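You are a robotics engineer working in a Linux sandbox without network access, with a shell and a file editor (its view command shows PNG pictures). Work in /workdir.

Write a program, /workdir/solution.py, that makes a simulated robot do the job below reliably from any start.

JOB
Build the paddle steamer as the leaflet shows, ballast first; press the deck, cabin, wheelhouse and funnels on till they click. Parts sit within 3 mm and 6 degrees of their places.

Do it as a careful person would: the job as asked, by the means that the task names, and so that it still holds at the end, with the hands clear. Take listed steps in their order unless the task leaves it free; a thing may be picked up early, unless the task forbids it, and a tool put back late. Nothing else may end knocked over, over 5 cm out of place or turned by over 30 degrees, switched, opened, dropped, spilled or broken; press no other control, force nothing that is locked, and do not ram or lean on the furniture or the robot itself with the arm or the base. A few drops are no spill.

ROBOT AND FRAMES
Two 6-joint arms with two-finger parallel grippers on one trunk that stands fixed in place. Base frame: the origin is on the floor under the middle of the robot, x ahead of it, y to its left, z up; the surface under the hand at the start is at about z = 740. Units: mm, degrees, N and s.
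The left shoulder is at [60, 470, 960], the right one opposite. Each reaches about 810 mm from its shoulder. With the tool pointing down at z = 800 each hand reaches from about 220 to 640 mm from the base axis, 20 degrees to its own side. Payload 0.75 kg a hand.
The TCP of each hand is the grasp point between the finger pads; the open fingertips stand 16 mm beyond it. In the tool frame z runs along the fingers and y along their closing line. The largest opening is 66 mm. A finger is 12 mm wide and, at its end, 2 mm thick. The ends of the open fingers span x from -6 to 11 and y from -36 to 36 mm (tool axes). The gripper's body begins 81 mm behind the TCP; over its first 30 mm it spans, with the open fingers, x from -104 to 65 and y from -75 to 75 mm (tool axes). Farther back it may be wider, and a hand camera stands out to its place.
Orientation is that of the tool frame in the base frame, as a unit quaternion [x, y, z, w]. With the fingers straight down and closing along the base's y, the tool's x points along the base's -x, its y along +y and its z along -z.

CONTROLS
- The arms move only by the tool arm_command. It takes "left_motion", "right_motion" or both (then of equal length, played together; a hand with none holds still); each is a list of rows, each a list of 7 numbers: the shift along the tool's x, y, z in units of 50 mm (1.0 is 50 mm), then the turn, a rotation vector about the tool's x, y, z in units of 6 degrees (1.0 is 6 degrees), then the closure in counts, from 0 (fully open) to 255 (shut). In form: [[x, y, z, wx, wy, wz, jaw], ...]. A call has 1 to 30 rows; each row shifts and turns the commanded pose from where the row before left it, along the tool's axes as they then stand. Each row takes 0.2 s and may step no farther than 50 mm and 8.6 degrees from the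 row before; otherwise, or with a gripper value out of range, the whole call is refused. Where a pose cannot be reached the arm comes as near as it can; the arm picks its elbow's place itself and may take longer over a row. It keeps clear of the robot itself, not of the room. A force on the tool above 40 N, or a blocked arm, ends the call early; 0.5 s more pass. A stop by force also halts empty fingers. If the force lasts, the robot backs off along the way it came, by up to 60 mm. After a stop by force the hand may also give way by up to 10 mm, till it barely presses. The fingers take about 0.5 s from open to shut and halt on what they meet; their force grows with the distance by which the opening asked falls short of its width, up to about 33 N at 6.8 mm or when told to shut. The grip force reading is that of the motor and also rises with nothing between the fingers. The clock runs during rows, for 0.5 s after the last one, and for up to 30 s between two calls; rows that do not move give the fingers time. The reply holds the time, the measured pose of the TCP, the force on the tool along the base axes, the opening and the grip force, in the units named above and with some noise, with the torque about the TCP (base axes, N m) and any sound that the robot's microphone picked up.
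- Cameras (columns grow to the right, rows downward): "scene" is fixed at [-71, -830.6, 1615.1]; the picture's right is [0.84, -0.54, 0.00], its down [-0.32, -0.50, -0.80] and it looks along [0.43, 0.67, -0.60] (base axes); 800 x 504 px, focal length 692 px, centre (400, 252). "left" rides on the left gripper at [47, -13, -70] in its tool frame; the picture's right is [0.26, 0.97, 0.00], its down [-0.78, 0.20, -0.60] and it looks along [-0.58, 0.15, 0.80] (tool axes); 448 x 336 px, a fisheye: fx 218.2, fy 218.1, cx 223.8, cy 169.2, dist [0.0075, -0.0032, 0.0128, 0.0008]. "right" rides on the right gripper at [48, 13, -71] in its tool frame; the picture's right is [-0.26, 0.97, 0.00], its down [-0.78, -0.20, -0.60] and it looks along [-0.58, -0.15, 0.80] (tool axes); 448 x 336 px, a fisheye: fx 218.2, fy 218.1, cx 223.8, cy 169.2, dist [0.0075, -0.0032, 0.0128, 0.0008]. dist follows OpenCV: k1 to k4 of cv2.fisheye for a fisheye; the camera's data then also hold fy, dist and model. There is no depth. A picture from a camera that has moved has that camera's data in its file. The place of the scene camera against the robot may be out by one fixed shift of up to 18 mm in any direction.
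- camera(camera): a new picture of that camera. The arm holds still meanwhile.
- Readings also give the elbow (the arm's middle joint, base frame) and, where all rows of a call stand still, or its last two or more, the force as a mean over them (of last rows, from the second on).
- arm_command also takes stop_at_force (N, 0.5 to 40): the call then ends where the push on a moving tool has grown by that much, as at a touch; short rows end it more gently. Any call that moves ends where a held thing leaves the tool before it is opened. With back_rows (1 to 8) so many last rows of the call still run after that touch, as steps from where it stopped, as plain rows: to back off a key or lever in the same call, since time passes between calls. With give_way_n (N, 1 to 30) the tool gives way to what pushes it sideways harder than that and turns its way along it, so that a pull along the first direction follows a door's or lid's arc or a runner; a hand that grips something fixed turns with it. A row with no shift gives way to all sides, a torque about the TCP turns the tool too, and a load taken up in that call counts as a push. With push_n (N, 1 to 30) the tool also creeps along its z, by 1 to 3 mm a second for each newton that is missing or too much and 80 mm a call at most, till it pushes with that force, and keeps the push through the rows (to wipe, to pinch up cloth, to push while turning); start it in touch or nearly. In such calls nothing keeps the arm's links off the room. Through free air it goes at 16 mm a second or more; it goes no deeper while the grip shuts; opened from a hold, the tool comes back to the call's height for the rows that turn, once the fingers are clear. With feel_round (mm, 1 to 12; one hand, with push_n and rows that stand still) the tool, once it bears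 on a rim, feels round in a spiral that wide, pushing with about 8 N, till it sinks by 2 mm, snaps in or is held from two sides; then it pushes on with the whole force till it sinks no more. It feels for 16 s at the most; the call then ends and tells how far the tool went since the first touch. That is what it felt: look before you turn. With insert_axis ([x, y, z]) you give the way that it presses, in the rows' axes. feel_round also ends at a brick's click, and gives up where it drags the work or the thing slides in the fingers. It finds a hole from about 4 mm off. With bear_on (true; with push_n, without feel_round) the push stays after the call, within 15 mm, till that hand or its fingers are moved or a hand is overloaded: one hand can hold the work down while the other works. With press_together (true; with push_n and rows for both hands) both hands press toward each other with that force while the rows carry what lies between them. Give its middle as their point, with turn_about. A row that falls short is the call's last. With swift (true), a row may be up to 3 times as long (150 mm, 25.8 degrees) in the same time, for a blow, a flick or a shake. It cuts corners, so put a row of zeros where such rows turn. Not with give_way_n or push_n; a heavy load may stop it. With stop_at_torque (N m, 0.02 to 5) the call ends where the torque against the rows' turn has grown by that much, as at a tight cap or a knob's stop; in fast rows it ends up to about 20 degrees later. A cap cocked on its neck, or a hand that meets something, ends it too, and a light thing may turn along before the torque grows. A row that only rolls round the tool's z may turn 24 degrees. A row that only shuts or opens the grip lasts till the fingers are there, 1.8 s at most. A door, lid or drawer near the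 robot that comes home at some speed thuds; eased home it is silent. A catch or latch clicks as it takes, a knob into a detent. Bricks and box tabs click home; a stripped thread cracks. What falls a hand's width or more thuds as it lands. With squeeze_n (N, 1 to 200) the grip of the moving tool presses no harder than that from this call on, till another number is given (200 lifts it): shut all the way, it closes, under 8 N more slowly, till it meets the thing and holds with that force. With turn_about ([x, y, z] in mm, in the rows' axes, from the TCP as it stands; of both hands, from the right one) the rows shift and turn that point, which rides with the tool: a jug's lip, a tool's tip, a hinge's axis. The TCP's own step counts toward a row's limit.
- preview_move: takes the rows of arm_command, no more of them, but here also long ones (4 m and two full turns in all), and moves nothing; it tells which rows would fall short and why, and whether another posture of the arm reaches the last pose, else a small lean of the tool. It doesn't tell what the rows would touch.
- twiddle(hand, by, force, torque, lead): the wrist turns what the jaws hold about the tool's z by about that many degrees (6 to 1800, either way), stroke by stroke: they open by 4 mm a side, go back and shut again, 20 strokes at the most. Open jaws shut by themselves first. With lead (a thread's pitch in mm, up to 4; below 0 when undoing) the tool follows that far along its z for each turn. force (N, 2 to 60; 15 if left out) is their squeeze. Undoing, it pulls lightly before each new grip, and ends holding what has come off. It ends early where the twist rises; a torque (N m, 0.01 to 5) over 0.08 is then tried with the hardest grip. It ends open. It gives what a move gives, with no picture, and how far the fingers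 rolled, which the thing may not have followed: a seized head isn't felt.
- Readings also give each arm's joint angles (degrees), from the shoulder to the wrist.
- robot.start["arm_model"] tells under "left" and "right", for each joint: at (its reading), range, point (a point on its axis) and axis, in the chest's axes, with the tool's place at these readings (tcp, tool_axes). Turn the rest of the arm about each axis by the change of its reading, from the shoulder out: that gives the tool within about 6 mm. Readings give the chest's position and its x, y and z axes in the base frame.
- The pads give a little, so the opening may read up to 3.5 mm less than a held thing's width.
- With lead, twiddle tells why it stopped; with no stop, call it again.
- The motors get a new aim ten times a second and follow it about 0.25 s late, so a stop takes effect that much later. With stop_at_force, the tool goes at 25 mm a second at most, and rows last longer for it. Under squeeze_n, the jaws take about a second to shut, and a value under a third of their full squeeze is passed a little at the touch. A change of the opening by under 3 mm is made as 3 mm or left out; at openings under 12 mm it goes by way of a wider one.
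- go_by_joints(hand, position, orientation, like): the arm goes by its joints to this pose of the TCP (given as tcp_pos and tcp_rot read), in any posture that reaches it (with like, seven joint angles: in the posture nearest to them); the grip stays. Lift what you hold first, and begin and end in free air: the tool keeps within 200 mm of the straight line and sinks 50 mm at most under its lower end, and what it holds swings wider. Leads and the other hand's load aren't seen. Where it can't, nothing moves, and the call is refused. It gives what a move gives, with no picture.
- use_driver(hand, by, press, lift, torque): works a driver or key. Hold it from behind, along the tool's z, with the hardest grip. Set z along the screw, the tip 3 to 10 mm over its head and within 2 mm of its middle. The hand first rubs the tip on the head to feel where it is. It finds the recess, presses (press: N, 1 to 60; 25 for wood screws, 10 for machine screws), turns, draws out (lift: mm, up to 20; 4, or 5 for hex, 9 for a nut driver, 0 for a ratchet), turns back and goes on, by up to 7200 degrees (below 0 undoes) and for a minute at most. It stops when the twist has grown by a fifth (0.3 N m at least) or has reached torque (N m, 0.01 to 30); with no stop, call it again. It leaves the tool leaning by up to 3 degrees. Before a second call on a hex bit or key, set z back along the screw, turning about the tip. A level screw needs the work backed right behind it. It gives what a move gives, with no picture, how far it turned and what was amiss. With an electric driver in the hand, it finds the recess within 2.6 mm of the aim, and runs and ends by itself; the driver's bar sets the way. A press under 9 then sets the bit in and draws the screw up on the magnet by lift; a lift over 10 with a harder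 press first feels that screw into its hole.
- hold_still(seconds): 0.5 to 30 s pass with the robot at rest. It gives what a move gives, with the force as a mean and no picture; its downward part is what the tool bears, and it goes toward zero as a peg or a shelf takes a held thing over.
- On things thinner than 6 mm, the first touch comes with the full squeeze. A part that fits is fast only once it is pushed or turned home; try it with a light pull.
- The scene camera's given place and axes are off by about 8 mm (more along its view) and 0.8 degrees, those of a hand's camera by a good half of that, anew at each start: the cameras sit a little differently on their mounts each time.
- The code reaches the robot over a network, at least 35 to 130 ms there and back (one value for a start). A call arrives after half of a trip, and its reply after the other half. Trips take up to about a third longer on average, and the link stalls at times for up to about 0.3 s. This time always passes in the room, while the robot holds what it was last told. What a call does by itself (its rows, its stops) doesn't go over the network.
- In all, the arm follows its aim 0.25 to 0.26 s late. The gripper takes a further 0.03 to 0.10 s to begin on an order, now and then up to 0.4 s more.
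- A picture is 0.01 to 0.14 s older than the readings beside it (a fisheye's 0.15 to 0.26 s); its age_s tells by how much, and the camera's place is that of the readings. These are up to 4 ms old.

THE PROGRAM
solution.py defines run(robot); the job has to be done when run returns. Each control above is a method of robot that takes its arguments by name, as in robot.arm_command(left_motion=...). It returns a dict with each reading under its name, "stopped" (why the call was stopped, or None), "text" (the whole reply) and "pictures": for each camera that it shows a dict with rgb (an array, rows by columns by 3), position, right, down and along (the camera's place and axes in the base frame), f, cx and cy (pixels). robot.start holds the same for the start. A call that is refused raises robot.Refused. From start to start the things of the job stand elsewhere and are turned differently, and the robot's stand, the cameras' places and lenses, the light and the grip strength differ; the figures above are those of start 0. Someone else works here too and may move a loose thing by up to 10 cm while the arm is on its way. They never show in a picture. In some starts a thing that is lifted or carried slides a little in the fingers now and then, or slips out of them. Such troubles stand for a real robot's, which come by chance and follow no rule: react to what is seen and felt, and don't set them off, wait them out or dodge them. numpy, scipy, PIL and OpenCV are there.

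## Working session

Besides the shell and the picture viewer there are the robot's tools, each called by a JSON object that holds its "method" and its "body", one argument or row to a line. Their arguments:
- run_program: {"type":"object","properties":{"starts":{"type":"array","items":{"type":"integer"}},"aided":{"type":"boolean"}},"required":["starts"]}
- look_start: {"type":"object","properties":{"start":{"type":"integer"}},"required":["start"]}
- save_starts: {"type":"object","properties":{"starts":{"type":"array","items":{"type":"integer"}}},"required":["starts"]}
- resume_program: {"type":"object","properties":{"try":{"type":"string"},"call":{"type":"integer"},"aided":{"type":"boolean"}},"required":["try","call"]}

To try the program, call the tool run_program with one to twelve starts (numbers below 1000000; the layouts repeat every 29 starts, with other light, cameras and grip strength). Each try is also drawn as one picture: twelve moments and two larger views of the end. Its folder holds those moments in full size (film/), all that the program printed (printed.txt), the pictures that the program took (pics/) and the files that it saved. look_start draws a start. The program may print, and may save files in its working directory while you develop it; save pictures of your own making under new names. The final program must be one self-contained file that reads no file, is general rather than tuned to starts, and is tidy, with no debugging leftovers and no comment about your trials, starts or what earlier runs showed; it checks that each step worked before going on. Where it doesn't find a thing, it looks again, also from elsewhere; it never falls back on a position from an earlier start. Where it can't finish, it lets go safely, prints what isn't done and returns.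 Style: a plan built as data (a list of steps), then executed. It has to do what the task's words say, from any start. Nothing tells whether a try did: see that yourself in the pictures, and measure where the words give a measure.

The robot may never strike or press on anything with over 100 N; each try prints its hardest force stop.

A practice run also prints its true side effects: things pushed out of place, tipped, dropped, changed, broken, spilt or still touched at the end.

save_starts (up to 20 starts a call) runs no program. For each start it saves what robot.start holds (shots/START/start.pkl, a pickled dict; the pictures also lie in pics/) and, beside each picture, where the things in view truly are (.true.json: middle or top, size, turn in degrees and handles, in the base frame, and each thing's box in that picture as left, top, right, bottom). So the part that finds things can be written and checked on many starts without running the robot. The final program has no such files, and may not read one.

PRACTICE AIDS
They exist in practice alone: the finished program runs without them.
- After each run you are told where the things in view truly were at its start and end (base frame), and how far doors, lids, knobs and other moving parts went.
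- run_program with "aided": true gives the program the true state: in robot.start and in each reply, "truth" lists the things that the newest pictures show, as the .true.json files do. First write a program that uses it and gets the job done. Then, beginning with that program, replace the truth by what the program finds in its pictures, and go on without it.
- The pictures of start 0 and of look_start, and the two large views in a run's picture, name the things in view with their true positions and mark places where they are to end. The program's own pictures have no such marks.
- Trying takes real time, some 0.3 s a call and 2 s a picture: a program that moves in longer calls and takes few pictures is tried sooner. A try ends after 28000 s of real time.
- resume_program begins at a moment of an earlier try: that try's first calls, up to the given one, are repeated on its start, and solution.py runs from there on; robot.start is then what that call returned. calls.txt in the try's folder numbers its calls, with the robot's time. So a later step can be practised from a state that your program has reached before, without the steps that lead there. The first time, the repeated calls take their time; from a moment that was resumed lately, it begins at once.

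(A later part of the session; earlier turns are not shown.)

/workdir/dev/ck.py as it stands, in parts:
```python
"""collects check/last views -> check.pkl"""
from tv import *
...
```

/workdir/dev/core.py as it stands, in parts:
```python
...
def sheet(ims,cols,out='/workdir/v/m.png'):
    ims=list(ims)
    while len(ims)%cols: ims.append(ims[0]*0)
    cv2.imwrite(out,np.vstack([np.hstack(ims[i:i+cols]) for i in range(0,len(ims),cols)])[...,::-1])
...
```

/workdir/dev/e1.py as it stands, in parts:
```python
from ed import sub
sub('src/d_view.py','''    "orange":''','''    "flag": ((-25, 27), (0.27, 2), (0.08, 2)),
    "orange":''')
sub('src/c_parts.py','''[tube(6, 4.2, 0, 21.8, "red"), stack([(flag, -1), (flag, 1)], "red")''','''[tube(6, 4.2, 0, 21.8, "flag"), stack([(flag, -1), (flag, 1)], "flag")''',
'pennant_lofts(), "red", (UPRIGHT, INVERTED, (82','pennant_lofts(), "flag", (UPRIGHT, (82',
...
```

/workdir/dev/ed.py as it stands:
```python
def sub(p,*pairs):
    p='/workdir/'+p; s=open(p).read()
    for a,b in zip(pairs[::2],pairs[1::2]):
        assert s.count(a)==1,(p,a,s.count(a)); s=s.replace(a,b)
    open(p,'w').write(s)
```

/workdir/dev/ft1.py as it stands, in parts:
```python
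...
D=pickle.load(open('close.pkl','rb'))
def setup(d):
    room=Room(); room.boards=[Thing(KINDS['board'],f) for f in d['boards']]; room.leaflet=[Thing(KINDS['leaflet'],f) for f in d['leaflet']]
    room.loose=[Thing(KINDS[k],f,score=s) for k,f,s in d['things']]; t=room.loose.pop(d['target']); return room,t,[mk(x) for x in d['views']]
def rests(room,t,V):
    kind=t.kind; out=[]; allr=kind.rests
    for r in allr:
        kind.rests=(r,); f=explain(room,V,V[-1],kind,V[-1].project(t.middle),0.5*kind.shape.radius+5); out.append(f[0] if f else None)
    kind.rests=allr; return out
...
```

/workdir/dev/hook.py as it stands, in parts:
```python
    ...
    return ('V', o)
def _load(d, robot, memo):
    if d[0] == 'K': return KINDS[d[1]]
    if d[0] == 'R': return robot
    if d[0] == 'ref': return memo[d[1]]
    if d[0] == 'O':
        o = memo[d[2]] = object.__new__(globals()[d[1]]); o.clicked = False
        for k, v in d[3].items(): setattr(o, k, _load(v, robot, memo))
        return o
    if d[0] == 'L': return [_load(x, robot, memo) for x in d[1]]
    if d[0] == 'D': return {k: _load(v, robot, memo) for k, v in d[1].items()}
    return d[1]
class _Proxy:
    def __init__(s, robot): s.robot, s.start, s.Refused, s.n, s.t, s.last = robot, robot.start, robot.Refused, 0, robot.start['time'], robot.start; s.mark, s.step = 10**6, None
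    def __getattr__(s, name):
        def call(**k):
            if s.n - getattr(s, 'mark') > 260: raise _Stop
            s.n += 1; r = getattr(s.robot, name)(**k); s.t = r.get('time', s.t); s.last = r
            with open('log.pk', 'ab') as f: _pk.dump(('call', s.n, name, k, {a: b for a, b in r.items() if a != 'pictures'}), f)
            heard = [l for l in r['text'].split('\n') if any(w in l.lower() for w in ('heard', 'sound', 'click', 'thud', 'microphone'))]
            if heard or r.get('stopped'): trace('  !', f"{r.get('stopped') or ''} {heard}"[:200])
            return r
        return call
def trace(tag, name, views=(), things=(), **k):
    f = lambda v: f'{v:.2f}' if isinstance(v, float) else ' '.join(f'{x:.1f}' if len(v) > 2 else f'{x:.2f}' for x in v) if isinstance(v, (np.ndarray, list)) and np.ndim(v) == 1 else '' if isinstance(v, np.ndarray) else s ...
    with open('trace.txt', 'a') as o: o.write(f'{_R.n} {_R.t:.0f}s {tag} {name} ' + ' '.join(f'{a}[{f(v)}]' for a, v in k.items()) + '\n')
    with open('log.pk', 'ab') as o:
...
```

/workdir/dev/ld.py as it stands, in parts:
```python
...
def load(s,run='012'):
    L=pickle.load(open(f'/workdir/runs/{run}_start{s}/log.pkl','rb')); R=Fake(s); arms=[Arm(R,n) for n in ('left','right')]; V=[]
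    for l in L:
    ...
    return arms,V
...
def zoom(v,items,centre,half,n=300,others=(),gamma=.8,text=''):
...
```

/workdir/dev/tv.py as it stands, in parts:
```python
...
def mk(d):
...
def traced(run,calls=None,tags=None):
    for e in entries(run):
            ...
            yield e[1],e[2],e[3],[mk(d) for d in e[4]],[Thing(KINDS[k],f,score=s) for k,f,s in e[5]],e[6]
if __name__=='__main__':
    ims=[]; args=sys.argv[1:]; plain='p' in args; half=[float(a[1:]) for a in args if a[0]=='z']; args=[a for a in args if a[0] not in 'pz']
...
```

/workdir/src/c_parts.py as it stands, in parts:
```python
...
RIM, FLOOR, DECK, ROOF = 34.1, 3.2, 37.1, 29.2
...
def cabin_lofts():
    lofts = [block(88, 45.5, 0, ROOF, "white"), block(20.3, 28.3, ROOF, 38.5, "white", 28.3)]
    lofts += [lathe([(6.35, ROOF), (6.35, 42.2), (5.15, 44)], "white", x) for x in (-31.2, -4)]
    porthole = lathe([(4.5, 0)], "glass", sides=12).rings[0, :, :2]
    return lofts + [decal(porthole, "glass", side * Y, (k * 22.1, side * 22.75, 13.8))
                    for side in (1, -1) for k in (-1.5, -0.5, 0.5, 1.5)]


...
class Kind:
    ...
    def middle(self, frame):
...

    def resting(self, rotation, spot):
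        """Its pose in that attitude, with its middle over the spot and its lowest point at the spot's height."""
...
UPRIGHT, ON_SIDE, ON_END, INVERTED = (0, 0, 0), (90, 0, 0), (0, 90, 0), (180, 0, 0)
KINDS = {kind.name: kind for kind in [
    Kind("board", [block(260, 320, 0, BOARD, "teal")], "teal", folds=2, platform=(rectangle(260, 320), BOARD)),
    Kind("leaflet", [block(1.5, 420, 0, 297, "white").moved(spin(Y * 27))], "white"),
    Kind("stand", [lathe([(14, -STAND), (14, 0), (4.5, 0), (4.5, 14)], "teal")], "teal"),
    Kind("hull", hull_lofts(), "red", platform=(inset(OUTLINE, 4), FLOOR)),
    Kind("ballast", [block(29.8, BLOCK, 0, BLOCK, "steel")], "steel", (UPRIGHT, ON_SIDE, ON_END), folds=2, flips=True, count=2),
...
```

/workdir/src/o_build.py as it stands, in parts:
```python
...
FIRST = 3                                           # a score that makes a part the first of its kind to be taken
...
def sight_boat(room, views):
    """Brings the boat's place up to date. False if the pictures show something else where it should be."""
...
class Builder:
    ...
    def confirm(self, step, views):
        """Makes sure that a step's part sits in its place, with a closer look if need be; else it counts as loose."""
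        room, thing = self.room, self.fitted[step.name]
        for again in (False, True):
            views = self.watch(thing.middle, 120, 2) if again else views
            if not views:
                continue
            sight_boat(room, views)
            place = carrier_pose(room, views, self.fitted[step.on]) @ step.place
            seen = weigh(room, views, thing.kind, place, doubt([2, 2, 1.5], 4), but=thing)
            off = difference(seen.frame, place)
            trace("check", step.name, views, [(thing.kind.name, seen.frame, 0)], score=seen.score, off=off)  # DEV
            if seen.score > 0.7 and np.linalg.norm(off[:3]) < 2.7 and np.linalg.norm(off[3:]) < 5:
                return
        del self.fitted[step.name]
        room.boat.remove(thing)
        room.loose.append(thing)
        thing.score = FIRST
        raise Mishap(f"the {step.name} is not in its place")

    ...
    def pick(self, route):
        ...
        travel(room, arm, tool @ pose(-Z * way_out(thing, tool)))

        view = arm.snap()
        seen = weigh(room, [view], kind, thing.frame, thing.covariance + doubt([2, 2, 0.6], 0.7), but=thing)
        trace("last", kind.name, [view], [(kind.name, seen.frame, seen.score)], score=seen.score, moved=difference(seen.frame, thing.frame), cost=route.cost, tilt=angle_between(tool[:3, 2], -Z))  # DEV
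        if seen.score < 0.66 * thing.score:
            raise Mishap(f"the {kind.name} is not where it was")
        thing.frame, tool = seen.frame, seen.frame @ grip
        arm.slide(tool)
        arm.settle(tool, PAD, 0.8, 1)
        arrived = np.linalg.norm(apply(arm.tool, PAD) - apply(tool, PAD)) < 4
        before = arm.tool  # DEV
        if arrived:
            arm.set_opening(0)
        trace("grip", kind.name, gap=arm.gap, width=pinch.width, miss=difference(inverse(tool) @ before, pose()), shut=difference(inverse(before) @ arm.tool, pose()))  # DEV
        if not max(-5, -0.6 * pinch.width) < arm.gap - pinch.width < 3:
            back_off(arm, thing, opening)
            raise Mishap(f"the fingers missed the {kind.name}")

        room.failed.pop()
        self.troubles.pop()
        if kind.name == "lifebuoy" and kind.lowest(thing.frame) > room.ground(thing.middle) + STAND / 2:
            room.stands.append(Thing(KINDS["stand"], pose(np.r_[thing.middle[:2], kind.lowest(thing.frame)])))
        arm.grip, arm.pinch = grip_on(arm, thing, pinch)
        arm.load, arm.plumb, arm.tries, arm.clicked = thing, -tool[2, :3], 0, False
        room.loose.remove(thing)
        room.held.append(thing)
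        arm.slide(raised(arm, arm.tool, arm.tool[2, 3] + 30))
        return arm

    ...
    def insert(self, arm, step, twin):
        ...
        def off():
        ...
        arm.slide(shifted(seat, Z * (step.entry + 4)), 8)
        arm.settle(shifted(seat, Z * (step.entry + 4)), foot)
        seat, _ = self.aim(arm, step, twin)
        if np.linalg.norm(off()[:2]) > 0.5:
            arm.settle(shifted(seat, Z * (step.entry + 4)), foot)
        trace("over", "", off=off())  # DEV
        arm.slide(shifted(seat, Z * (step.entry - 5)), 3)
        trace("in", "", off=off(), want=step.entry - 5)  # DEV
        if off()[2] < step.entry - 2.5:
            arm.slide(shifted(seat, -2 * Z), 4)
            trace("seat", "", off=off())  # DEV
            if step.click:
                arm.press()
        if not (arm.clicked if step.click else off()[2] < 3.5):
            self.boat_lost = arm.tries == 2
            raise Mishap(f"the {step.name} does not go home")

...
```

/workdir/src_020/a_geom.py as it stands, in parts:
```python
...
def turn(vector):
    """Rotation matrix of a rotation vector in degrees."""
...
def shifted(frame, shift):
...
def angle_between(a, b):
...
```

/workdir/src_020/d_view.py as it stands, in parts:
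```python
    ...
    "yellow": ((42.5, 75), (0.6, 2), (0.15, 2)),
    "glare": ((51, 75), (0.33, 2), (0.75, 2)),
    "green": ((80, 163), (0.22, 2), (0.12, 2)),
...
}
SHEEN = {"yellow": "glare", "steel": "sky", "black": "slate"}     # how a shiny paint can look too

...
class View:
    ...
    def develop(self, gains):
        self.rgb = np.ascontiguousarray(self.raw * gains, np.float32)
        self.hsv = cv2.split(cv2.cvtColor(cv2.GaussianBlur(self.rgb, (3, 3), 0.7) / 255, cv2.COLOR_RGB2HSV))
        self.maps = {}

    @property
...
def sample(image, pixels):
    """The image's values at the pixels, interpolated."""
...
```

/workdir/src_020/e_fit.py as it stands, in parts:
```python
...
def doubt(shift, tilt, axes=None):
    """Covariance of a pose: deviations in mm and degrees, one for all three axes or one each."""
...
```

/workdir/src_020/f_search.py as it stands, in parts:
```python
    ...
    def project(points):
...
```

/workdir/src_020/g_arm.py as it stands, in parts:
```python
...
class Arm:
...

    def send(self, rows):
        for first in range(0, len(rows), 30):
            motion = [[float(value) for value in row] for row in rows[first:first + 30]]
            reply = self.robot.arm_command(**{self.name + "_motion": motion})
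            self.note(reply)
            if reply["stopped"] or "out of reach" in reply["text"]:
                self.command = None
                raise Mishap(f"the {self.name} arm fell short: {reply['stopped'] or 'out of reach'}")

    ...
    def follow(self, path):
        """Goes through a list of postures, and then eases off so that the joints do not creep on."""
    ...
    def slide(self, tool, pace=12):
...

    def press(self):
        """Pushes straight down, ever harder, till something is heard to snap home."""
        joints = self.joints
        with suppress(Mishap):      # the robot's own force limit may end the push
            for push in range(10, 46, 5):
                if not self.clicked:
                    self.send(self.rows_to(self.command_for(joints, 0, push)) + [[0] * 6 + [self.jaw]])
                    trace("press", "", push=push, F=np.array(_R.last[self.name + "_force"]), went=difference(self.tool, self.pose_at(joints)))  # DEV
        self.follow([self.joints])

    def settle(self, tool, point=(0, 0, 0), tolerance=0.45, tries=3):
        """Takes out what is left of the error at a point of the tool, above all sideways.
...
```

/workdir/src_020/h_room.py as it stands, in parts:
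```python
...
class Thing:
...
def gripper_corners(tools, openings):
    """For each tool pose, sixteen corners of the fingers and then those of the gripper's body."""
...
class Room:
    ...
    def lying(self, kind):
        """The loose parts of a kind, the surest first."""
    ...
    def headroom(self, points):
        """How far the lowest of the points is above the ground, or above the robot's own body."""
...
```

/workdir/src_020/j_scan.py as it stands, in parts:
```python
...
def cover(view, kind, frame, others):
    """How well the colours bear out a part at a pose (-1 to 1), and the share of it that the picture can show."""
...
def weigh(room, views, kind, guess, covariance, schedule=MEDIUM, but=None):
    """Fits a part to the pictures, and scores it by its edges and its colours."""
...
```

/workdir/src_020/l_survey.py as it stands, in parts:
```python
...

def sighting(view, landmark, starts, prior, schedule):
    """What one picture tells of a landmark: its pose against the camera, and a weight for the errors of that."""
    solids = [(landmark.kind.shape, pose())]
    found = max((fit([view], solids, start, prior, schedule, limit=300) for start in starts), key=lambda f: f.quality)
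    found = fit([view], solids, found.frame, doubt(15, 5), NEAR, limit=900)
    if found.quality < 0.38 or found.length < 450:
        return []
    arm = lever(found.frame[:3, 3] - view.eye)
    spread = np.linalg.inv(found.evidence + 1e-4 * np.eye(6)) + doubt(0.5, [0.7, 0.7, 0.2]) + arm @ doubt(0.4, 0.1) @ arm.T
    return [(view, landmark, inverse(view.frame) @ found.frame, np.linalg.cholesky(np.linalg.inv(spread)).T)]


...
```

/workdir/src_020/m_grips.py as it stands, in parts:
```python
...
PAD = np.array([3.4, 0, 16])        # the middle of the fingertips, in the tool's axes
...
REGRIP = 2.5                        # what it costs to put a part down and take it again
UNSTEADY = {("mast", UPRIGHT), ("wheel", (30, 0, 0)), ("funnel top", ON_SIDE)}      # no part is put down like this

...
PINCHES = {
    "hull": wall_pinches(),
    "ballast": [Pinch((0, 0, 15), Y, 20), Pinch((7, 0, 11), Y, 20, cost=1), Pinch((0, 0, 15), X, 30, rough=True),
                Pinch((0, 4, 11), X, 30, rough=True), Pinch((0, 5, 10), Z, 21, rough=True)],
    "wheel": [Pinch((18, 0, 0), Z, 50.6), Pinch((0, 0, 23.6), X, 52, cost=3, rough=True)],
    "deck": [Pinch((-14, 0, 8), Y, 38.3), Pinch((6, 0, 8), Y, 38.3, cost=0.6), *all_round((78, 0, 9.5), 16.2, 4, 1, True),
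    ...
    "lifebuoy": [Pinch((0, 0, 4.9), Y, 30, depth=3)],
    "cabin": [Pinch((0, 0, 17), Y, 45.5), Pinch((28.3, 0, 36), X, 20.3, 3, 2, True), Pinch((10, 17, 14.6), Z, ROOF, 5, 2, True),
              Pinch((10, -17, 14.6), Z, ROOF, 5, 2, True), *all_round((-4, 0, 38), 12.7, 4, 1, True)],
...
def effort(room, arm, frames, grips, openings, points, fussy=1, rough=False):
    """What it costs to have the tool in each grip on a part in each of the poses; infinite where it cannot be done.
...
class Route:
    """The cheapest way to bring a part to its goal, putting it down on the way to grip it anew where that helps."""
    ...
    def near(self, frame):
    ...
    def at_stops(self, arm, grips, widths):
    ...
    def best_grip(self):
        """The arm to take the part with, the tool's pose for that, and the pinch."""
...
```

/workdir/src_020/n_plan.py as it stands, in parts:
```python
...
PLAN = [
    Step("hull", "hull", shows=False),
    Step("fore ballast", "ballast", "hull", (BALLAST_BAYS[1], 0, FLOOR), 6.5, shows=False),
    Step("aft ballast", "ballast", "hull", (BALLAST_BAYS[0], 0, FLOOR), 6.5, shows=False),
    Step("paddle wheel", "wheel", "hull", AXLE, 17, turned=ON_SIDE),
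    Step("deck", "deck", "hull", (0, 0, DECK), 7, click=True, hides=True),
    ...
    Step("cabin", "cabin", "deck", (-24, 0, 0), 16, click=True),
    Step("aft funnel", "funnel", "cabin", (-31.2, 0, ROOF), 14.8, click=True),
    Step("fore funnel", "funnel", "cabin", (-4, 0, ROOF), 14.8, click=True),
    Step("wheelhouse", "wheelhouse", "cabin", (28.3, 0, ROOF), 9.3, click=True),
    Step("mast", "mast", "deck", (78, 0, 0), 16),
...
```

```bash
cd /workdir/dev && export OMP_NUM_THREADS=1 OPENBLAS_NUM_THREADS=1 && cat > cp.py <<'E'
"""cp.py RUN N kind: what the grips cost at a checkpoint"""
from tv import *
from fake import Fake
import core
def state(run,n):
    src=open('hook.py').read(); exec(src[src.index('def _load'):src.index('class _Proxy')],vars(core))
    st,name=pickle.load(open(f'/workdir/runs/{run}/cp{n}.pk','rb')); b=core._load(st,None,{}); return b,next(s for s in PLAN if s.name==name)
def report(b,step,thing):
    room=b.room; goal=b.fitted[step.on].frame@step.place; r=Route(room,b.arms,thing,goal,True)
    for arm in b.arms:
        c=effort(room,arm,thing.frame@r.twins,r.grips.frames,r.grips.widths+10,r.near(thing.frame)).min(0)
        for p in PINCHES[thing.kind.name][:6]:
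            m=np.array([q is p for q in r.grips.pinches]); print('   ',arm.name,p.centre,p.axis,m.sum(),'here %.1f onward %.1f total %.1f'%(c[m].min(),r.onward[arm][m].min(),(c+r.onward[arm])[m].min()))
    return r
if __name__=='__main__':
    b,step=state(sys.argv[1],int(sys.argv[2]))
    print([(t.kind.name,t.middle.round(),round(t.score,2)) for t in b.room.loose])
    for t in b.room.lying(KINDS[step.kind]): print(t.frame); report(b,step,t)
E
python cp.py 020_start41 689; python cp.py 020_start41 652; python cp.py 020_start32 444; python tv.py 020_start41 652,658,689 020_start32 444 z35
```

```text
[('pennant', array([ 374., -479.,  747.]), np.float64(1.19))]
[[  -0.26   -0.06   -0.96  381.45]
 [  -0.96    0.15    0.25 -493.31]
 [   0.13    0.99   -0.1   749.72]
 [   0.      0.      0.      1.  ]]
    left (0, 0, 13) [0. 1. 0.] 96 here inf onward 2.1 total inf
    left (0, 0, 10.9) [0. 0. 1.] 96 here inf onward 15.0 total inf
    left (0, 0, 14) [ 0.83 -0.56  0.  ] 51 here inf onward 6.7 total inf
    left (0, 0, 14) [0.83 0.56 0.  ] 36 here inf onward 6.9 total inf
    right (0, 0, 13) [0. 1. 0.] 96 here inf onward 0.4 total inf
    right (0, 0, 10.9) [0. 0. 1.] 96 here inf onward 13.3 total inf
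    right (0, 0, 14) [ 0.83 -0.56  0.  ] 51 here inf onward 5.0 total inf
    right (0, 0, 14) [0.83 0.56 0.  ] 36 here inf onward 5.2 total inf
[('pennant', array([ 373., -477.,  746.]), np.float64(1.15)), ('funnel top', array([ 638., -337.,  759.]), np.float64(1.01))]
[[  -0.37   -0.      0.93  631.3 ]
 [   0.93   -0.      0.37 -339.59]
 [   0.      1.      0.    758.89]
 [   0.      0.      0.      1.  ]]
    left (0, 0, 8.5) [0. 1. 0.] 96 here inf onward 0.8 total inf
    right (0, 0, 8.5) [0. 1. 0.] 96 here 0.1 onward 0.8 total inf
[('pennant', array([ 366., -272.,  749.]), np.float64(1.14)), ('mast', array([ 615., -358.,  798.]), np.float64(1.26)), ('wheelhouse', array([615., 288., 762.]), np.float64(1.49)), ('funnel', array([ 665., -271.,  772.]), np.float64(1.2)), ('funnel top', array([ 563., -208.,  755.]), np.float64(1.27)), ('funnel top', array([ 628., -198.,  756.]), np.float64(1.22)), ('funnel', array([ 668., -229.,  759.]), np.float64(1.48))]
[[   0.63   -0.     -0.78  685.94]
 [  -0.78   -0.     -0.63 -214.99]
 [  -0.      1.     -0.01  758.97]
 [   0.      0.      0.      1.  ]]
    left (0, 0, 26) [0. 1. 0.] 96 here inf onward 0.3 total inf
    left (0, 0, 22) [0. 1. 0.] 96 here inf onward 1.4 total inf
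    left (0, 0, 23) [0. 0. 1.] 96 here inf onward 10.6 total inf
    right (0, 0, 26) [0. 1. 0.] 96 here inf onward 0.3 total inf
    right (0, 0, 22) [0. 1. 0.] 96 here inf onward 1.4 total inf
    right (0, 0, 23) [0. 0. 1.] 96 here inf onward 10.6 total inf
[[   1.     -0.08   -0.    664.65]
 [   0.08    1.      0.   -271.02]
 [   0.     -0.      1.    749.27]
 [   0.      0.      0.      1.  ]]
    left (0, 0, 26) [0. 1. 0.] 96 here inf onward 0.3 total inf
    left (0, 0, 22) [0. 1. 0.] 96 here inf onward 1.4 total inf
    left (0, 0, 23) [0. 0. 1.] 96 here inf onward 10.6 total inf
    right (0, 0, 26) [0. 1. 0.] 96 here 0.6 onward 0.3 total 2.7
    right (0, 0, 22) [0. 1. 0.] 96 here 0.5 onward 1.4 total 3.7
    right (0, 0, 23) [0. 0. 1.] 96 here inf onward 10.6 total inf
```

View /workdir/v/m.png

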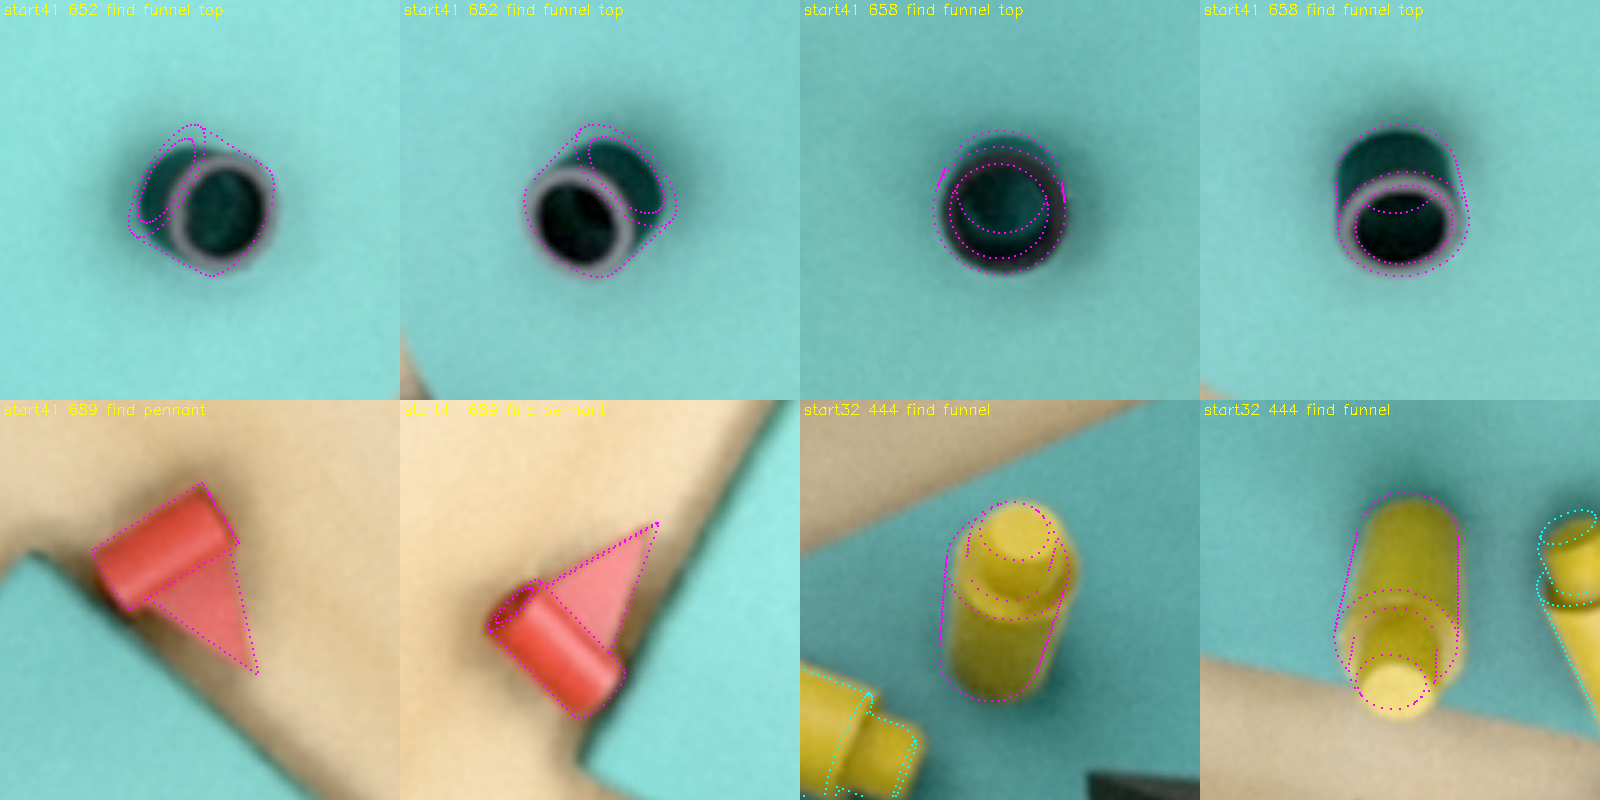

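```bash
cd /workdir/dev && export OMP_NUM_THREADS=1 OPENBLAS_NUM_THREADS=1 && python - <<'E'
from cp import *
b,step=state('020_start41',652); t=b.room.lying(KINDS['funnel top'])[0]; r=report(b,step,t); arm=b.arms[1]
c=effort(b.room,arm,t.frame@r.twins,r.grips.frames,r.grips.widths+10,r.near(t.frame)).min(0)
print(c[:48].round(1)); print(r.onward[arm][:48].round(1)); print(len(r.stops[arm]))
print(r.at_stops(arm,r.grips.frames,r.grips.widths).min((0,1))[:48].round(1))
for at in ([500,-300,748],[400,-100,740],[560,-200,748],[640,-340,748]):
  out=[]
  for yaw in range(0,180,30):
    t.frame=t.kind.resting(turn(Z*yaw)@turn(ON_SIDE),np.array(at,float))
    try: r.best_grip(); out.append(round(r.cost,1))
    except Mishap: out.append('-')
  print(at,out)
E
```

```text
    left (0, 0, 8.5) [0. 1. 0.] 96 here inf onward 0.8 total inf
    right (0, 0, 8.5) [0. 1. 0.] 96 here 0.1 onward 0.8 total inf
[inf inf inf inf inf inf inf inf 0.8 0.2 0.1 0.3 inf 1.8 1.2 0.9 1.  inf inf inf inf inf inf inf inf inf inf inf inf inf inf inf 0.8 0.2 0.1 0.4 inf 1.7 1.2 0.8 1.  inf inf inf inf inf inf inf]
[ 0.8  1.   1.7  2.8  4.   4.5  8.5 11.1  inf  inf  inf  inf  inf  inf  inf  inf  inf 11.5  8.4  6.2  4.2  2.7  1.6  1.   0.8  1.   1.7  2.8  4.2  6.1  8.4 11.5  inf  inf  inf  inf  inf  inf  inf
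  inf  inf 11.1  5.   4.3  4.   2.7  1.6  1. ]
3
[0.1 0.1 0.2 0.4 0.6 1.1 inf inf inf inf inf inf inf inf inf inf inf inf inf inf inf 1.  0.7 0.4 0.3 0.4 0.6 0.9 inf inf inf inf inf inf inf inf inf inf inf inf inf inf 1.6 0.9 0.6 0.4 0.2 0.1]
[500, -300, 748] ['-', '-', '-', '-', '-', np.float64(11.2)]
[400, -100, 740] [np.float64(9.7), np.float64(9.6), np.float64(10.5), '-', '-', '-']
[560, -200, 748] [np.float64(10.2), np.float64(10.6), np.float64(6.2), np.float64(7.2), np.float64(14.0), np.float64(12.0)]
[640, -340, 748] ['-', np.float64(12.9), np.float64(9.7), np.float64(13.4), np.float64(11.3), np.float64(9.6)]
```

```bash
cd /workdir/dev && export OMP_NUM_THREADS=1 OPENBLAS_NUM_THREADS=1 && python - <<'E'
from ed import sub
sub('src/d_view.py','''        self.rgb = np.ascontiguousarray(self.raw * gains, np.float32)
        self.hsv = cv2.split(cv2.cvtColor(cv2.GaussianBlur(self.rgb, (3, 3), 0.7) / 255, cv2.COLOR_RGB2HSV))
        self.maps = {}
''','''        """Corrects the colours, and the exposure so that the table's wood is always equally bright."""
        rgb = np.ascontiguousarray(self.raw * gains, np.float32)
        hue, saturation, value = cv2.split(cv2.cvtColor(cv2.GaussianBlur(rgb, (3, 3), 0.7) / 255, cv2.COLOR_RGB2HSV))
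        wood = value[(abs(hue - 40) < 10) & (abs(saturation - 0.35) < 0.2) & (value > 0.25)]
        exposure = 0.68 / float(np.median(wood)) if len(wood) > 5000 else 1
        self.rgb, self.hsv, self.maps = rgb * exposure, (hue, saturation, value * exposure), {}
''','''"black": "slate"}     # how a shiny paint can look too''','''"black": "slate", "brown": "orange"}     # how a paint can look in the light''')
sub('src/m_grips.py',''', ("funnel top", ON_SIDE)}''','''}''')
sub('src/n_plan.py','(28.3, 0, ROOF)','(28, 0, ROOF)','(-31.2, 0, ROOF)','(-31, 0, ROOF)')
sub('src/c_parts.py','"white", 28.3)','"white", 28)','(-31.2, -4)','(-31, -4)')
sub('src/m_grips.py','(28.3, 0, 36)','(28, 0, 36)')
E
python ds.py; cat > ft5.py <<'E'
"""margins between the true way of lying and the best other one"""
from ft1 import *
R={}
for d in D[int(sys.argv[1])::2]:
    if d['kind'] not in sys.argv[2:]: continue
    room,t,V=setup(d); F=[f for f in rests(room,t,V) if f]; tilt=d['truth']['tilt']
    fold=lambda a: min(a,180-a) if t.kind.flips else a
    ok=[f.score for f in F if abs(fold(angle_between(f.frame[:3,2],Z))-fold(tilt))<30]; no=[f.score for f in F if f.score not in ok]
    a,b=max(ok,default=0),max(no,default=0); R.setdefault(d['kind'],[]).append((a,a-b))
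    if a-b<0.1 or a<t.kind.least+.05: print(d['run'],d['n'],d['kind'],tilt,'%.2f %.2f'%(a,b))
for k,a in R.items(): print(k,len(a),'score',np.percentile(np.array(a)[:,0],[0,10,50]),'margin',np.percentile(np.array(a)[:,1],[0,10,50]))
E
(for i in 0 1; do python ft5.py $i "funnel top" barrel mast pennant funnel > /tmp/$i.txt & done; wait; cat /tmp/0.txt /tmp/1.txt)
```

```text
Counter({'barrel': 54, 'funnel': 46, 'funnel top': 45, 'mast': 36, 'lifebuoy': 33, 'ballast': 29, 'deck': 27, 'pennant': 27, 'hull': 24, 'cabin': 16, 'wheelhouse': 13, 'wheel': 12})
016_start8 653 mast 8 0.93 0.23
017_start10 718 funnel top 0 1.10 1.17
017_start10 745 funnel top 0 1.08 1.23
017_start10 769 funnel top 0 1.07 1.12
017_start10 822 funnel top 0 1.13 1.18
017_start10 834 funnel top 0 1.17 1.19
017_start10 847 funnel top 0 1.17 1.12
019_start10 107 funnel top 0 1.05 1.18
019_start13 107 funnel top 0 1.21 1.18
020_start41 305 barrel 0 0.84 0.51
020_start41 811 pennant 180 0.00 1.27
020_start48 508 funnel 0 0.58 0.32
020_start48 645 funnel 0 0.80 0.48
barrel 27 score [0.84 0.92 1.12] margin [0.32 0.38 0.52]
funnel 24 score [0.58 1.04 1.34] margin [0.24 0.33 0.79]
mast 18 score [0.93 1.28 1.38] margin [0.7  0.95 1.07]
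funnel top 20 score [1.05 1.08 1.24] margin [-0.14 -0.08  0.14]
pennant 16 score [0.   1.09 1.23] margin [-1.27  0.45  0.59]
016_start10 333 barrel 0 0.87 0.54
016_start8 703 mast 8 0.95 0.42
017_start10 332 barrel 0 0.88 0.51
017_start10 702 funnel top 0 1.09 1.17
017_start16 658 funnel top 28 1.25 1.19
019_start13 101 funnel top 0 1.27 1.19
019_start15 217 funnel top 0 1.13 1.06
019_start15 273 funnel top 0 1.19 1.12
019_start9 136 funnel top 0 1.27 1.21
020_start32 638 funnel top 0 1.24 1.16
020_start41 652 funnel top 0 1.30 1.28
020_start48 486 funnel 90 0.75 0.34
020_start48 592 funnel 0 0.67 0.39
020_start48 756 mast 0 0.33 0.38
barrel 27 score [0.87 0.94 1.14] margin [0.33 0.39 0.53]
funnel 22 score [0.67 1.19 1.41] margin [0.24 0.3  0.8 ]
mast 18 score [0.33 1.11 1.4 ] margin [-0.05  0.76  1.05]
funnel top 25 score [1.09 1.18 1.32] margin [-0.08  0.06  0.17]
pennant 11 score [1.1  1.11 1.16] margin [0.44 0.44 0.51]
```

```bash
cd /workdir/dev && export OMP_NUM_THREADS=1 OPENBLAS_NUM_THREADS=1 && awk '/== aft funnel/{f=1} /== wheelhouse/{f=0} f' ../runs/020_start48/trace.txt | cut -c1-150 | grep "find\|seek\|last\|put\|MISH"; python - <<'E'
from tv import *
ims=[]
for n,tag,name,V,T,k in traced('020_start48',[486,508,592,645]):
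    if tag!='find': continue
    t=min([t for t in T if t.kind.name=='funnel'],key=lambda t:np.linalg.norm(t.middle-V[0].eye))
    for v in V:
        ims.append(zoom(v,[t.solid],t.middle,40,330,text=str(n))); px=v.project(t.middle); print(n,[sample(c,px[None]).round(2) for c in v.hsv],sample(v.raw,px[None]))
sheet(ims,4)
E
```

```text
463 842s find funnel score[1.61 1.58]
467 854s last funnel score[1.50] moved[0.1 -0.4 0.0 -0.0 -0.0 -0.1] cost[10.17] tilt[29.92]
476 876s put funnel tilt[29.99] at[300.0 -317.0 750.0]
486 895s find funnel score[1.58 0.99]
490 909s last funnel score[1.04] moved[1.0 0.5 -0.2 -0.1 -0.0 -0.2] cost[5.18] tilt[37.50]
498 925s put funnel tilt[52.89] at[260.0 -280.0 740.0]
508 943s find funnel score[1.58 0.87]
514 953s find funnel score[1.62 0.87]
517 960s last funnel score[1.39] moved[1.6 0.4 0.1 -0.0 -0.0 -0.0] cost[7.85] tilt[7.41]
523 972s put funnel tilt[7.71] at[551.5 -440.1 750.0]
533 988s find funnel score[1.49 0.87]
536 997s last funnel score[1.50] moved[0.6 0.2 -0.3 -0.1 0.1 -0.2] cost[5.11] tilt[37.53]
544 1013s put funnel tilt[52.56] at[540.0 -460.0 740.0]
554 1032s find funnel score[1.46 0.87]
557 1040s last funnel score[1.44] moved[0.1 0.2 -0.4 0.1 0.1 0.7] cost[0.31] tilt[0.10]
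570 1065s MISHAP the aft funnel does not go home 
592 1104s find funnel score[0.89]
595 1111s seek funnel 
599 1120s seek funnel 
602 1126s seek funnel 
606 1134s seek funnel 
609 1138s seek funnel 
613 1148s seek funnel 
616 1152s seek funnel 
621 1163s seek funnel 
624 1167s seek funnel 
627 1172s seek funnel 
630 1177s seek funnel 
633 1181s seek funnel 
636 1185s seek funnel 
645 1204s find funnel score[1.10]
648 1210s last funnel score[0.77] moved[0.2 0.4 -0.2 0.1 -0.0 0.3] cost[0.33] tilt[0.04]
486 [array([52.43], dtype=float32), array([0.64], dtype=float32), array([0.68], dtype=float32)] [[255 225  82]]
486 [array([51.59], dtype=float32), array([0.43], dtype=float32), array([0.68], dtype=float32)] [[253 227 128]]
508 [array([53.65], dtype=float32), array([0.3], dtype=float32), array([0.68], dtype=float32)] [[255 236 159]]
508 [array([45.23], dtype=float32), array([0.94], dtype=float32), array([0.54], dtype=float32)] [[200 147  10]]
592 [array([44.67], dtype=float32), array([0.94], dtype=float32), array([0.51], dtype=float32)] [[191 138   9]]
592 [array([47.31], dtype=float32), array([0.61], dtype=float32), array([0.69], dtype=float32)] [[255 212  88]]
645 [array([45.71], dtype=float32), array([0.95], dtype=float32), array([0.64], dtype=float32)] [[217 160   8]]
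645 [array([50.14], dtype=float32), array([0.68], dtype=float32), array([0.68], dtype=float32)] [[255 217  73]]
```

View /workdir/v/m.png

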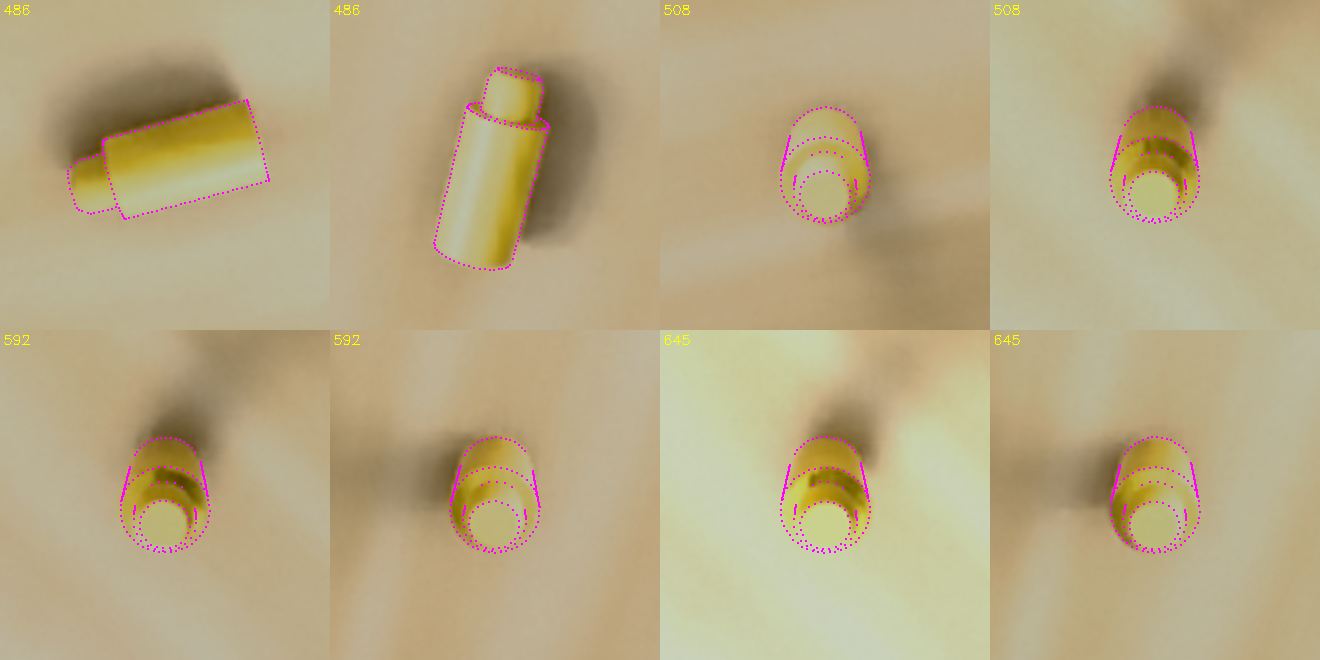

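```bash
cd /workdir/dev && export OMP_NUM_THREADS=1 OPENBLAS_NUM_THREADS=1 && python - <<'E'
from ed import sub
sub('src/d_view.py','"glare": ((51, 75), (0.33, 2), (0.75, 2))','"glare": ((50, 75), (0.33, 2), (0.6, 2))')
E
cat > ck3.py <<'E'
"""present against absent scores of parts on the boat"""
from tv import *
D=pickle.load(open('check.pkl','rb')); P,A={},{}
for d in D[int(sys.argv[1])::2]:
    if d['tag']!='check' or d['run']<'016' or d['name'] not in [s.name for s in PLAN if not s.click]: continue
    k,f,_=d['thing']; T=[Thing(KINDS[a],b) for a,b,c in d['others']]; room=Room(); room.boat=T[1:]; step=next(s for s in PLAN if s.name==d['name'])
    if T[0].kind.name!=k or len(room.boat)!=PLAN.index(step): continue
    room.boat.append(Thing(KINDS[k],f)); V=[mk(x) for x in d['views']]; fitted={s.name:t for s,t in zip(PLAN,room.boat)}
    core=sys.modules['core']; core.trace=lambda *a,**k:0
    sight_boat(room,V); room.boat[-1].frame=f
    P.setdefault(k,[]).append(weigh(room,V,KINDS[k],f,doubt([2,2,1.5],4),but=room.boat[-1]).score)
    for s in PLAN[len(room.boat):]:
        if s.on in fitted and not s.click:
            place=fitted[s.on].frame@s.place
            if min(cover(v,KINDS[s.kind],place,[t.solid for t in room.boat])[1] for v in V)>.7 and np.linalg.norm(V[0].eye-place[:3,3])<190:
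                w=weigh(room,V,KINDS[s.kind],place,doubt([2,2,1.5],4)); A.setdefault(s.kind,[]).append(w.score)
for k in P: print(k,'present',len(P[k]),np.sort(P[k])[:3],'absent',len(A.get(k,[])),np.sort(A.get(k,[]))[-4:])
E
(for i in 0 1; do python ck3.py $i > /tmp/$i.txt & done; wait; cat /tmp/0.txt /tmp/1.txt); (for i in 0 1; do python ft5.py $i funnel wheel > /tmp/$i.txt & done; wait; cat /tmp/0.txt /tmp/1.txt)
```

```text
ballast present 8 [1.39 1.45 1.45] absent 3 [-0.02 -0.    0.  ]
wheel present 4 [1.46 1.52 1.53] absent 1 [-0.12]
barrel present 9 [1.11 1.12 1.12] absent 4 [-0.13 -0.08 -0.07 -0.07]
lifebuoy present 10 [0.96 1.03 1.07] absent 7 [-0.15 -0.15 -0.13 -0.13]
mast present 3 [0.98 1.07 1.22] absent 2 [-0.    0.14]
funnel top present 2 [1.09 1.35] absent 1 [-0.1]
pennant present 4 [1.3  1.37 1.38] absent 3 [-0.14 -0.08  0.09]
ballast present 16 [1.31 1.44 1.45] absent 8 [-0.01 -0.    0.    0.02]
wheel present 8 [1.45 1.45 1.45] absent 2 [-0.15 -0.13]
mast present 5 [0.92 0.94 1.08] absent 5 [0.02 0.05 0.08 0.11]
funnel top present 8 [1.14 1.14 1.16] absent 4 [-0.16 -0.15 -0.01 -0.01]
pennant present 5 [1.2  1.23 1.24] absent 6 [-0.08 -0.07 -0.06 -0.03]
barrel present 13 [1.02 1.09 1.11] absent 7 [-0.08 -0.08 -0.07 -0.05]
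lifebuoy present 12 [0.99 0.99 0.99] absent 8 [-0.14 -0.14 -0.12 -0.12]
016_start10 158 wheel 3 0.85 1.63
016_start14 162 wheel 3 0.96 1.59
016_start16 177 wheel 3 0.85 1.60
017_start10 156 wheel 3 0.87 1.65
017_start16 197 wheel 3 0.86 1.61
020_start48 195 wheel 3 0.98 1.63
020_start48 508 funnel 0 0.90 0.62
wheel 6 score [0.85 0.85 0.86] margin [-0.78 -0.78 -0.76]
funnel 24 score [0.9  1.15 1.36] margin [0.24 0.39 0.8 ]
016_start2 169 wheel 3 0.89 1.61
016_start3 192 wheel 3 0.85 1.65
016_start8 167 wheel 3 0.83 1.57
020_start32 188 wheel 3 1.00 1.55
020_start39 185 wheel 3 0.88 1.67
020_start41 219 wheel 3 0.83 1.59
020_start48 592 funnel 0 0.92 0.55
funnel 22 score [0.92 1.19 1.44] margin [0.24 0.38 0.82]
wheel 6 score [0.83 0.83 0.87] margin [-0.79 -0.79 -0.75]
```

```bash
cd /workdir/dev && python - <<'E'
from ed import sub
sub('src/o_build.py','seen.score > 0.7 and','seen.score > 0.45 and',
'''        arm.slide(tool)
        arm.settle(tool, PAD, 0.8, 1)
''','''        spare = room.headroom(gripper_corners(tool[None], opening))[0]
        if spare < 2.5:     # so low a grip needs the table's true height: the fingertips feel for it
            arm.slide(shifted(tool, 2 * Z))
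            arm.slide(shifted(tool, -(spare + 2.5) * Z), 3)
            rise, sight = room.headroom(gripper_corners(arm.tool[None], opening))[0], view.eye - thing.middle
            thing.frame = shifted(thing.frame, sight / sight[2] * np.clip(rise, -2, 7))
            tool = thing.frame @ grip
            trace("touch", kind.name, spare=spare, rise=rise, F=np.array(_R.last[arm.name + "_force"]))  # DEV
        arm.slide(tool)
        arm.settle(tool, PAD, 0.8, 1)
''','''        room.failed.pop()
        thing.score = FIRST
''','''        arm.follow([arm.joints])
        room.failed.pop()
        thing.score = FIRST
''','''        if off()[2] < step.entry - 2.5:
            arm.slide(''','''        if off()[2] > step.entry - 2.5 and arm.tries > 1:
            arm.feel_in()
            trace("felt", "", off=off(), text=_R.last["text"][-400:].replace(chr(10), " "))  # DEV
        if off()[2] < step.entry - 2.5:
            arm.slide(''')
sub('src/g_arm.py','def send(self, rows):','def send(self, rows, **options):','(**{self.name + "_motion": motion})','(**{self.name + "_motion": motion}, **options)',
'''    def press(self):''','''    def feel_in(self):
        """Bearing lightly on a rim, feels round till what it holds sinks in."""
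        self.send([[0] * 6 + [self.jaw]] * 2, push_n=8, feel_round=3, insert_axis=(-self.tool[2, :3]).tolist())
        self.command = None

    def press(self):''')
sub('src/l_survey.py','def sighting(view, landmark, starts, prior, schedule):','def sighting(view, landmark, starts, prior, schedule):','found.length < 450:','found.length < (450 if landmark.kind.name == "hull" else 120):')
s=open('hook.py').read()
s+='''_aim = Builder.aim
def _biased(self, arm, step, twin):
    seat, view = _aim(self, arm, step, twin)
    return (shifted(seat, np.array(eval(open('/workdir/bias.txt').read()))) if _os.path.exists('/workdir/bias.txt') else seat), view
Builder.aim = _biased
'''
open('hook.py','w').write(s)
E
cd .. && python build.py hook && echo "[1.3,-1.3,0]" > bias.txt && echo /workdir/runs/020_start39/cp524.pk > resume.txt && echo "pennant" > stop.txt && ls runs/020_start39/cp524.pk
```

```text
runs/020_start39/cp524.pk
```

{"method": "resume_program", "body": {
  "try": "020_start39",
  "call": 524,
  "aided": true
}}

```text
start 39: the program ran to its end; ended at 1256 s after 136 calls; force stops 0; side effects: none; picture: runs/021_start39/film.png
truly, at the start (base frame, mm): toy steamer hull middle [476.0, 97.0, 760.0], turned -168.0 degrees; ballast block middle [529.0, 337.0, 758.0], turned -91.0 degrees; ballast block middle [528.0, 267.0, 758.0], turned -91.0 degrees; paddle wheel middle [535.0, 434.0, 774.0], turned -91.0 degrees; funnel top middle [611.0, -195.0, 755.0], turned 105.0 degrees; toy lifebuoy middle [500.0, -195.0, 760.0], turned -90.0 degrees; toy barrel middle [457.0, -215.0, 762.0], turned 55.0 degrees; funnel top middle [575.0, -238.0, 755.0], turned -5.0 degrees; toy lifebuoy middle [500.0, -275.0, 760.0], turned -90.0 degrees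; toy barrel middle [466.0, -409.0, 762.0], turned -54.0 degrees; toy mast middle [610.0, -360.0, 796.0], turned -90.0 degrees; toy pennant middle [393.0, -324.0, 759.0], turned -25.0 degrees; steamer deck middle [739.0, 358.0, 761.0], turned -91.0 degrees; steamer cabin middle [473.0, 508.0, 766.0], turned -169.0 degrees; wheelhouse middle [603.0, 272.0, 763.0], turned 119.0 degrees; steamer funnel middle [679.0, -208.0, 758.0], turned 72.0 degrees
truly, at the end (base frame, mm): toy steamer hull middle [268.0, -16.0, 760.0], turned -90.0 degrees; paddle wheel middle [267.0, 101.0, 770.0], turned 90.0 degrees; funnel top middle [268.0, 15.0, 852.0], turned 150.0 degrees; toy lifebuoy middle [291.0, 49.0, 783.0], turned 16.0 degrees; toy barrel middle [246.0, -83.0, 792.0], turned 39.0 degrees; funnel top middle [268.0, -12.0, 852.0], turned 87.0 degrees; toy lifebuoy middle [243.0, 50.0, 783.0], turned 47.0 degrees; toy barrel middle [291.0, -83.0, 792.0], turned 35.0 degrees; toy mast middle [268.0, -118.0, 826.0], turned 14.0 degrees; toy pennant middle [393.0, -324.0, 759.0], turned -25.0 degrees; steamer deck middle [268.0, -40.0, 781.0], turned -90.0 degrees; steamer cabin middle [268.0, -16.0, 800.0], turned -90.0 degrees; wheelhouse middle [268.0, -44.0, 823.0], turned 90.0 degrees; steamer funnel middle [268.0, -12.0, 831.0], turned 29.0 degrees; steamer funnel middle [268.0, 15.0, 831.0], turned 43.0 degrees; small toy parts board middle [540.0, -280.0, 751.0], turned -90.0 degrees
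wheelhouse: the wheelhouse does not go home
calls 660 time 1256 cpu 10
```

```bash
cd /workdir && ls stop.txt bias.txt resume.txt; cut -c1-520 runs/021_start39/trace.txt | grep -v "held\|boat \|parent" | head -70
```

```text
bias.txt
resume.txt
stop.txt
524 1008s == wheelhouse cpu[0.00]
532 1027s find wheelhouse score[1.39]
536 1038s last wheelhouse score[1.41] moved[-0.4 1.3 0.2 0.1 0.2 -0.1] cost[0.62] tilt[7.67]
540 1043s grip wheelhouse gap[35.30] width[37] miss[-0.3 -0.2 -1.2 0.1 0.1 -0.0] shut[0.1 -0.1 -0.1 0.0 0.0 0.0]
543 1051s aim wheelhouse off[-5.7 0.8 32.2 -0.6 0.0 -0.7]
546 1054s aim wheelhouse off[0.0 -0.8 14.4 -0.0 -0.0 -0.1]
548 1057s over  off[0.2 -0.4 14.7]
549 1059s in  off[-0.6 -0.0 9.1] want[4.30]
549 1059s MISHAP the wheelhouse does not go home 
549 1059s == wheelhouse cpu[2.33]
551 1062s aim wheelhouse off[-1.0 -0.1 31.6 -0.5 0.1 -0.1]
557 1070s aim wheelhouse off[1.8 -0.4 15.6 -0.1 -0.2 -0.0]
558 1072s over  off[-0.3 -0.3 14.8]
559 1074s in  off[-1.0 0.6 3.3] want[4.30]
560 1075s seat  off[-0.7 -0.2 1.8]
561 1076s press  push[10] F[0.3 -0.5 10.4] went[0.4 -0.3 -0.3 -0.1 -0.1 0.0]
562 1077s press  push[15] F[-0.5 -0.4 13.2] went[0.4 -0.2 -0.3 -0.1 -0.1 0.0]
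563 1078s   !  ['heard: snap'] 
563 1078s press  push[20] F[0.2 1.0 19.5] went[0.3 -0.0 -1.4 0.0 -0.1 0.0]
567 1082s == mast cpu[4.07]
575 1102s find mast score[1.49]
578 1109s last mast score[1.41] moved[-1.3 0.2 0.2 0.1 -0.1 -0.2] cost[0.22] tilt[0.56]
581 1114s grip mast gap[11.00] width[12] miss[-0.2 0.3 -0.5 0.0 0.2 0.1] shut[-0.4 0.2 -0.2 -0.1 -0.1 -0.0]
585 1127s aim mast off[2.9 -1.5 38.7 -0.3 0.5 0.4]
591 1134s aim mast off[0.9 -1.6 21.8 0.0 0.1 0.0]
591 1134s over  off[-0.4 -0.3 21.8]
592 1136s in  off[-0.3 1.0 12.3] want[11]
593 1138s seat  off[0.2 1.1 0.5]
596 1142s check mast score[1.42] off[0.0 0.7 0.3 0.9 -0.3 -0.1]
596 1142s == aft funnel top cpu[5.72]
601 1154s find funnel top score[1.39 1.37]
604 1161s last funnel top score[1.38] moved[-1.6 -0.5 -1.1 -0.0 0.2 -0.2] cost[2.66] tilt[15.02]
607 1166s touch funnel top spare[1.32] rise[1.86] F[-1.3 0.2 1.6]
610 1170s grip funnel top gap[20.30] width[22] miss[1.1 0.5 -1.9 -0.1 0.3 0.0] shut[-0.0 -0.0 -0.1 -0.0 0.0 0.0]
613 1176s aim aft funnel top off[-1.2 1.0 32.0 0.0 -0.3 0.0]
619 1183s aim aft funnel top off[0.9 -2.2 14.9 0.4 -0.1 0.2]
622 1188s over  off[0.8 -0.3 15.2]
623 1190s in  off[-1.1 0.3 6.4] want[5.40]
624 1192s seat  off[-0.6 0.9 1.0]
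627 1195s check aft funnel top score[1.38] off[0.5 -0.2 -1.1 -0.0 -0.1 0.1]
627 1195s == fore funnel top cpu[8.06]
632 1206s find funnel top score[1.31]
636 1215s last funnel top score[1.38] moved[-0.9 0.1 -0.7 -0.1 0.1 -0.1] cost[1.19] tilt[7.42]
639 1220s touch funnel top spare[2.29] rise[1.59] F[0.9 0.0 1.6]
642 1224s grip funnel top gap[20.30] width[22] miss[0.8 0.5 -1.5 -0.3 0.3 -0.1] shut[-0.9 -0.6 -0.1 0.1 -0.3 0.1]
646 1237s aim fore funnel top off[1.2 1.4 29.3 0.8 -0.5 0.2]
652 1244s aim fore funnel top off[1.9 -1.5 14.6 0.6 0.2 0.0]
655 1249s over  off[0.6 -0.0 15.0]
656 1251s in  off[-1.6 -0.7 4.8] want[5.40]
657 1253s seat  off[-1.6 -0.4 -0.8]
660 1256s check fore funnel top score[1.29] off[-0.1 -0.8 -1.3 0.0 0.1 0.1]
660 1256s == pennant cpu[10.37]
```

```bash
cd /workdir && echo "[2.2,-2.0,0]" > bias.txt && echo "none" > stop.txt
```

```text
(no output)
```

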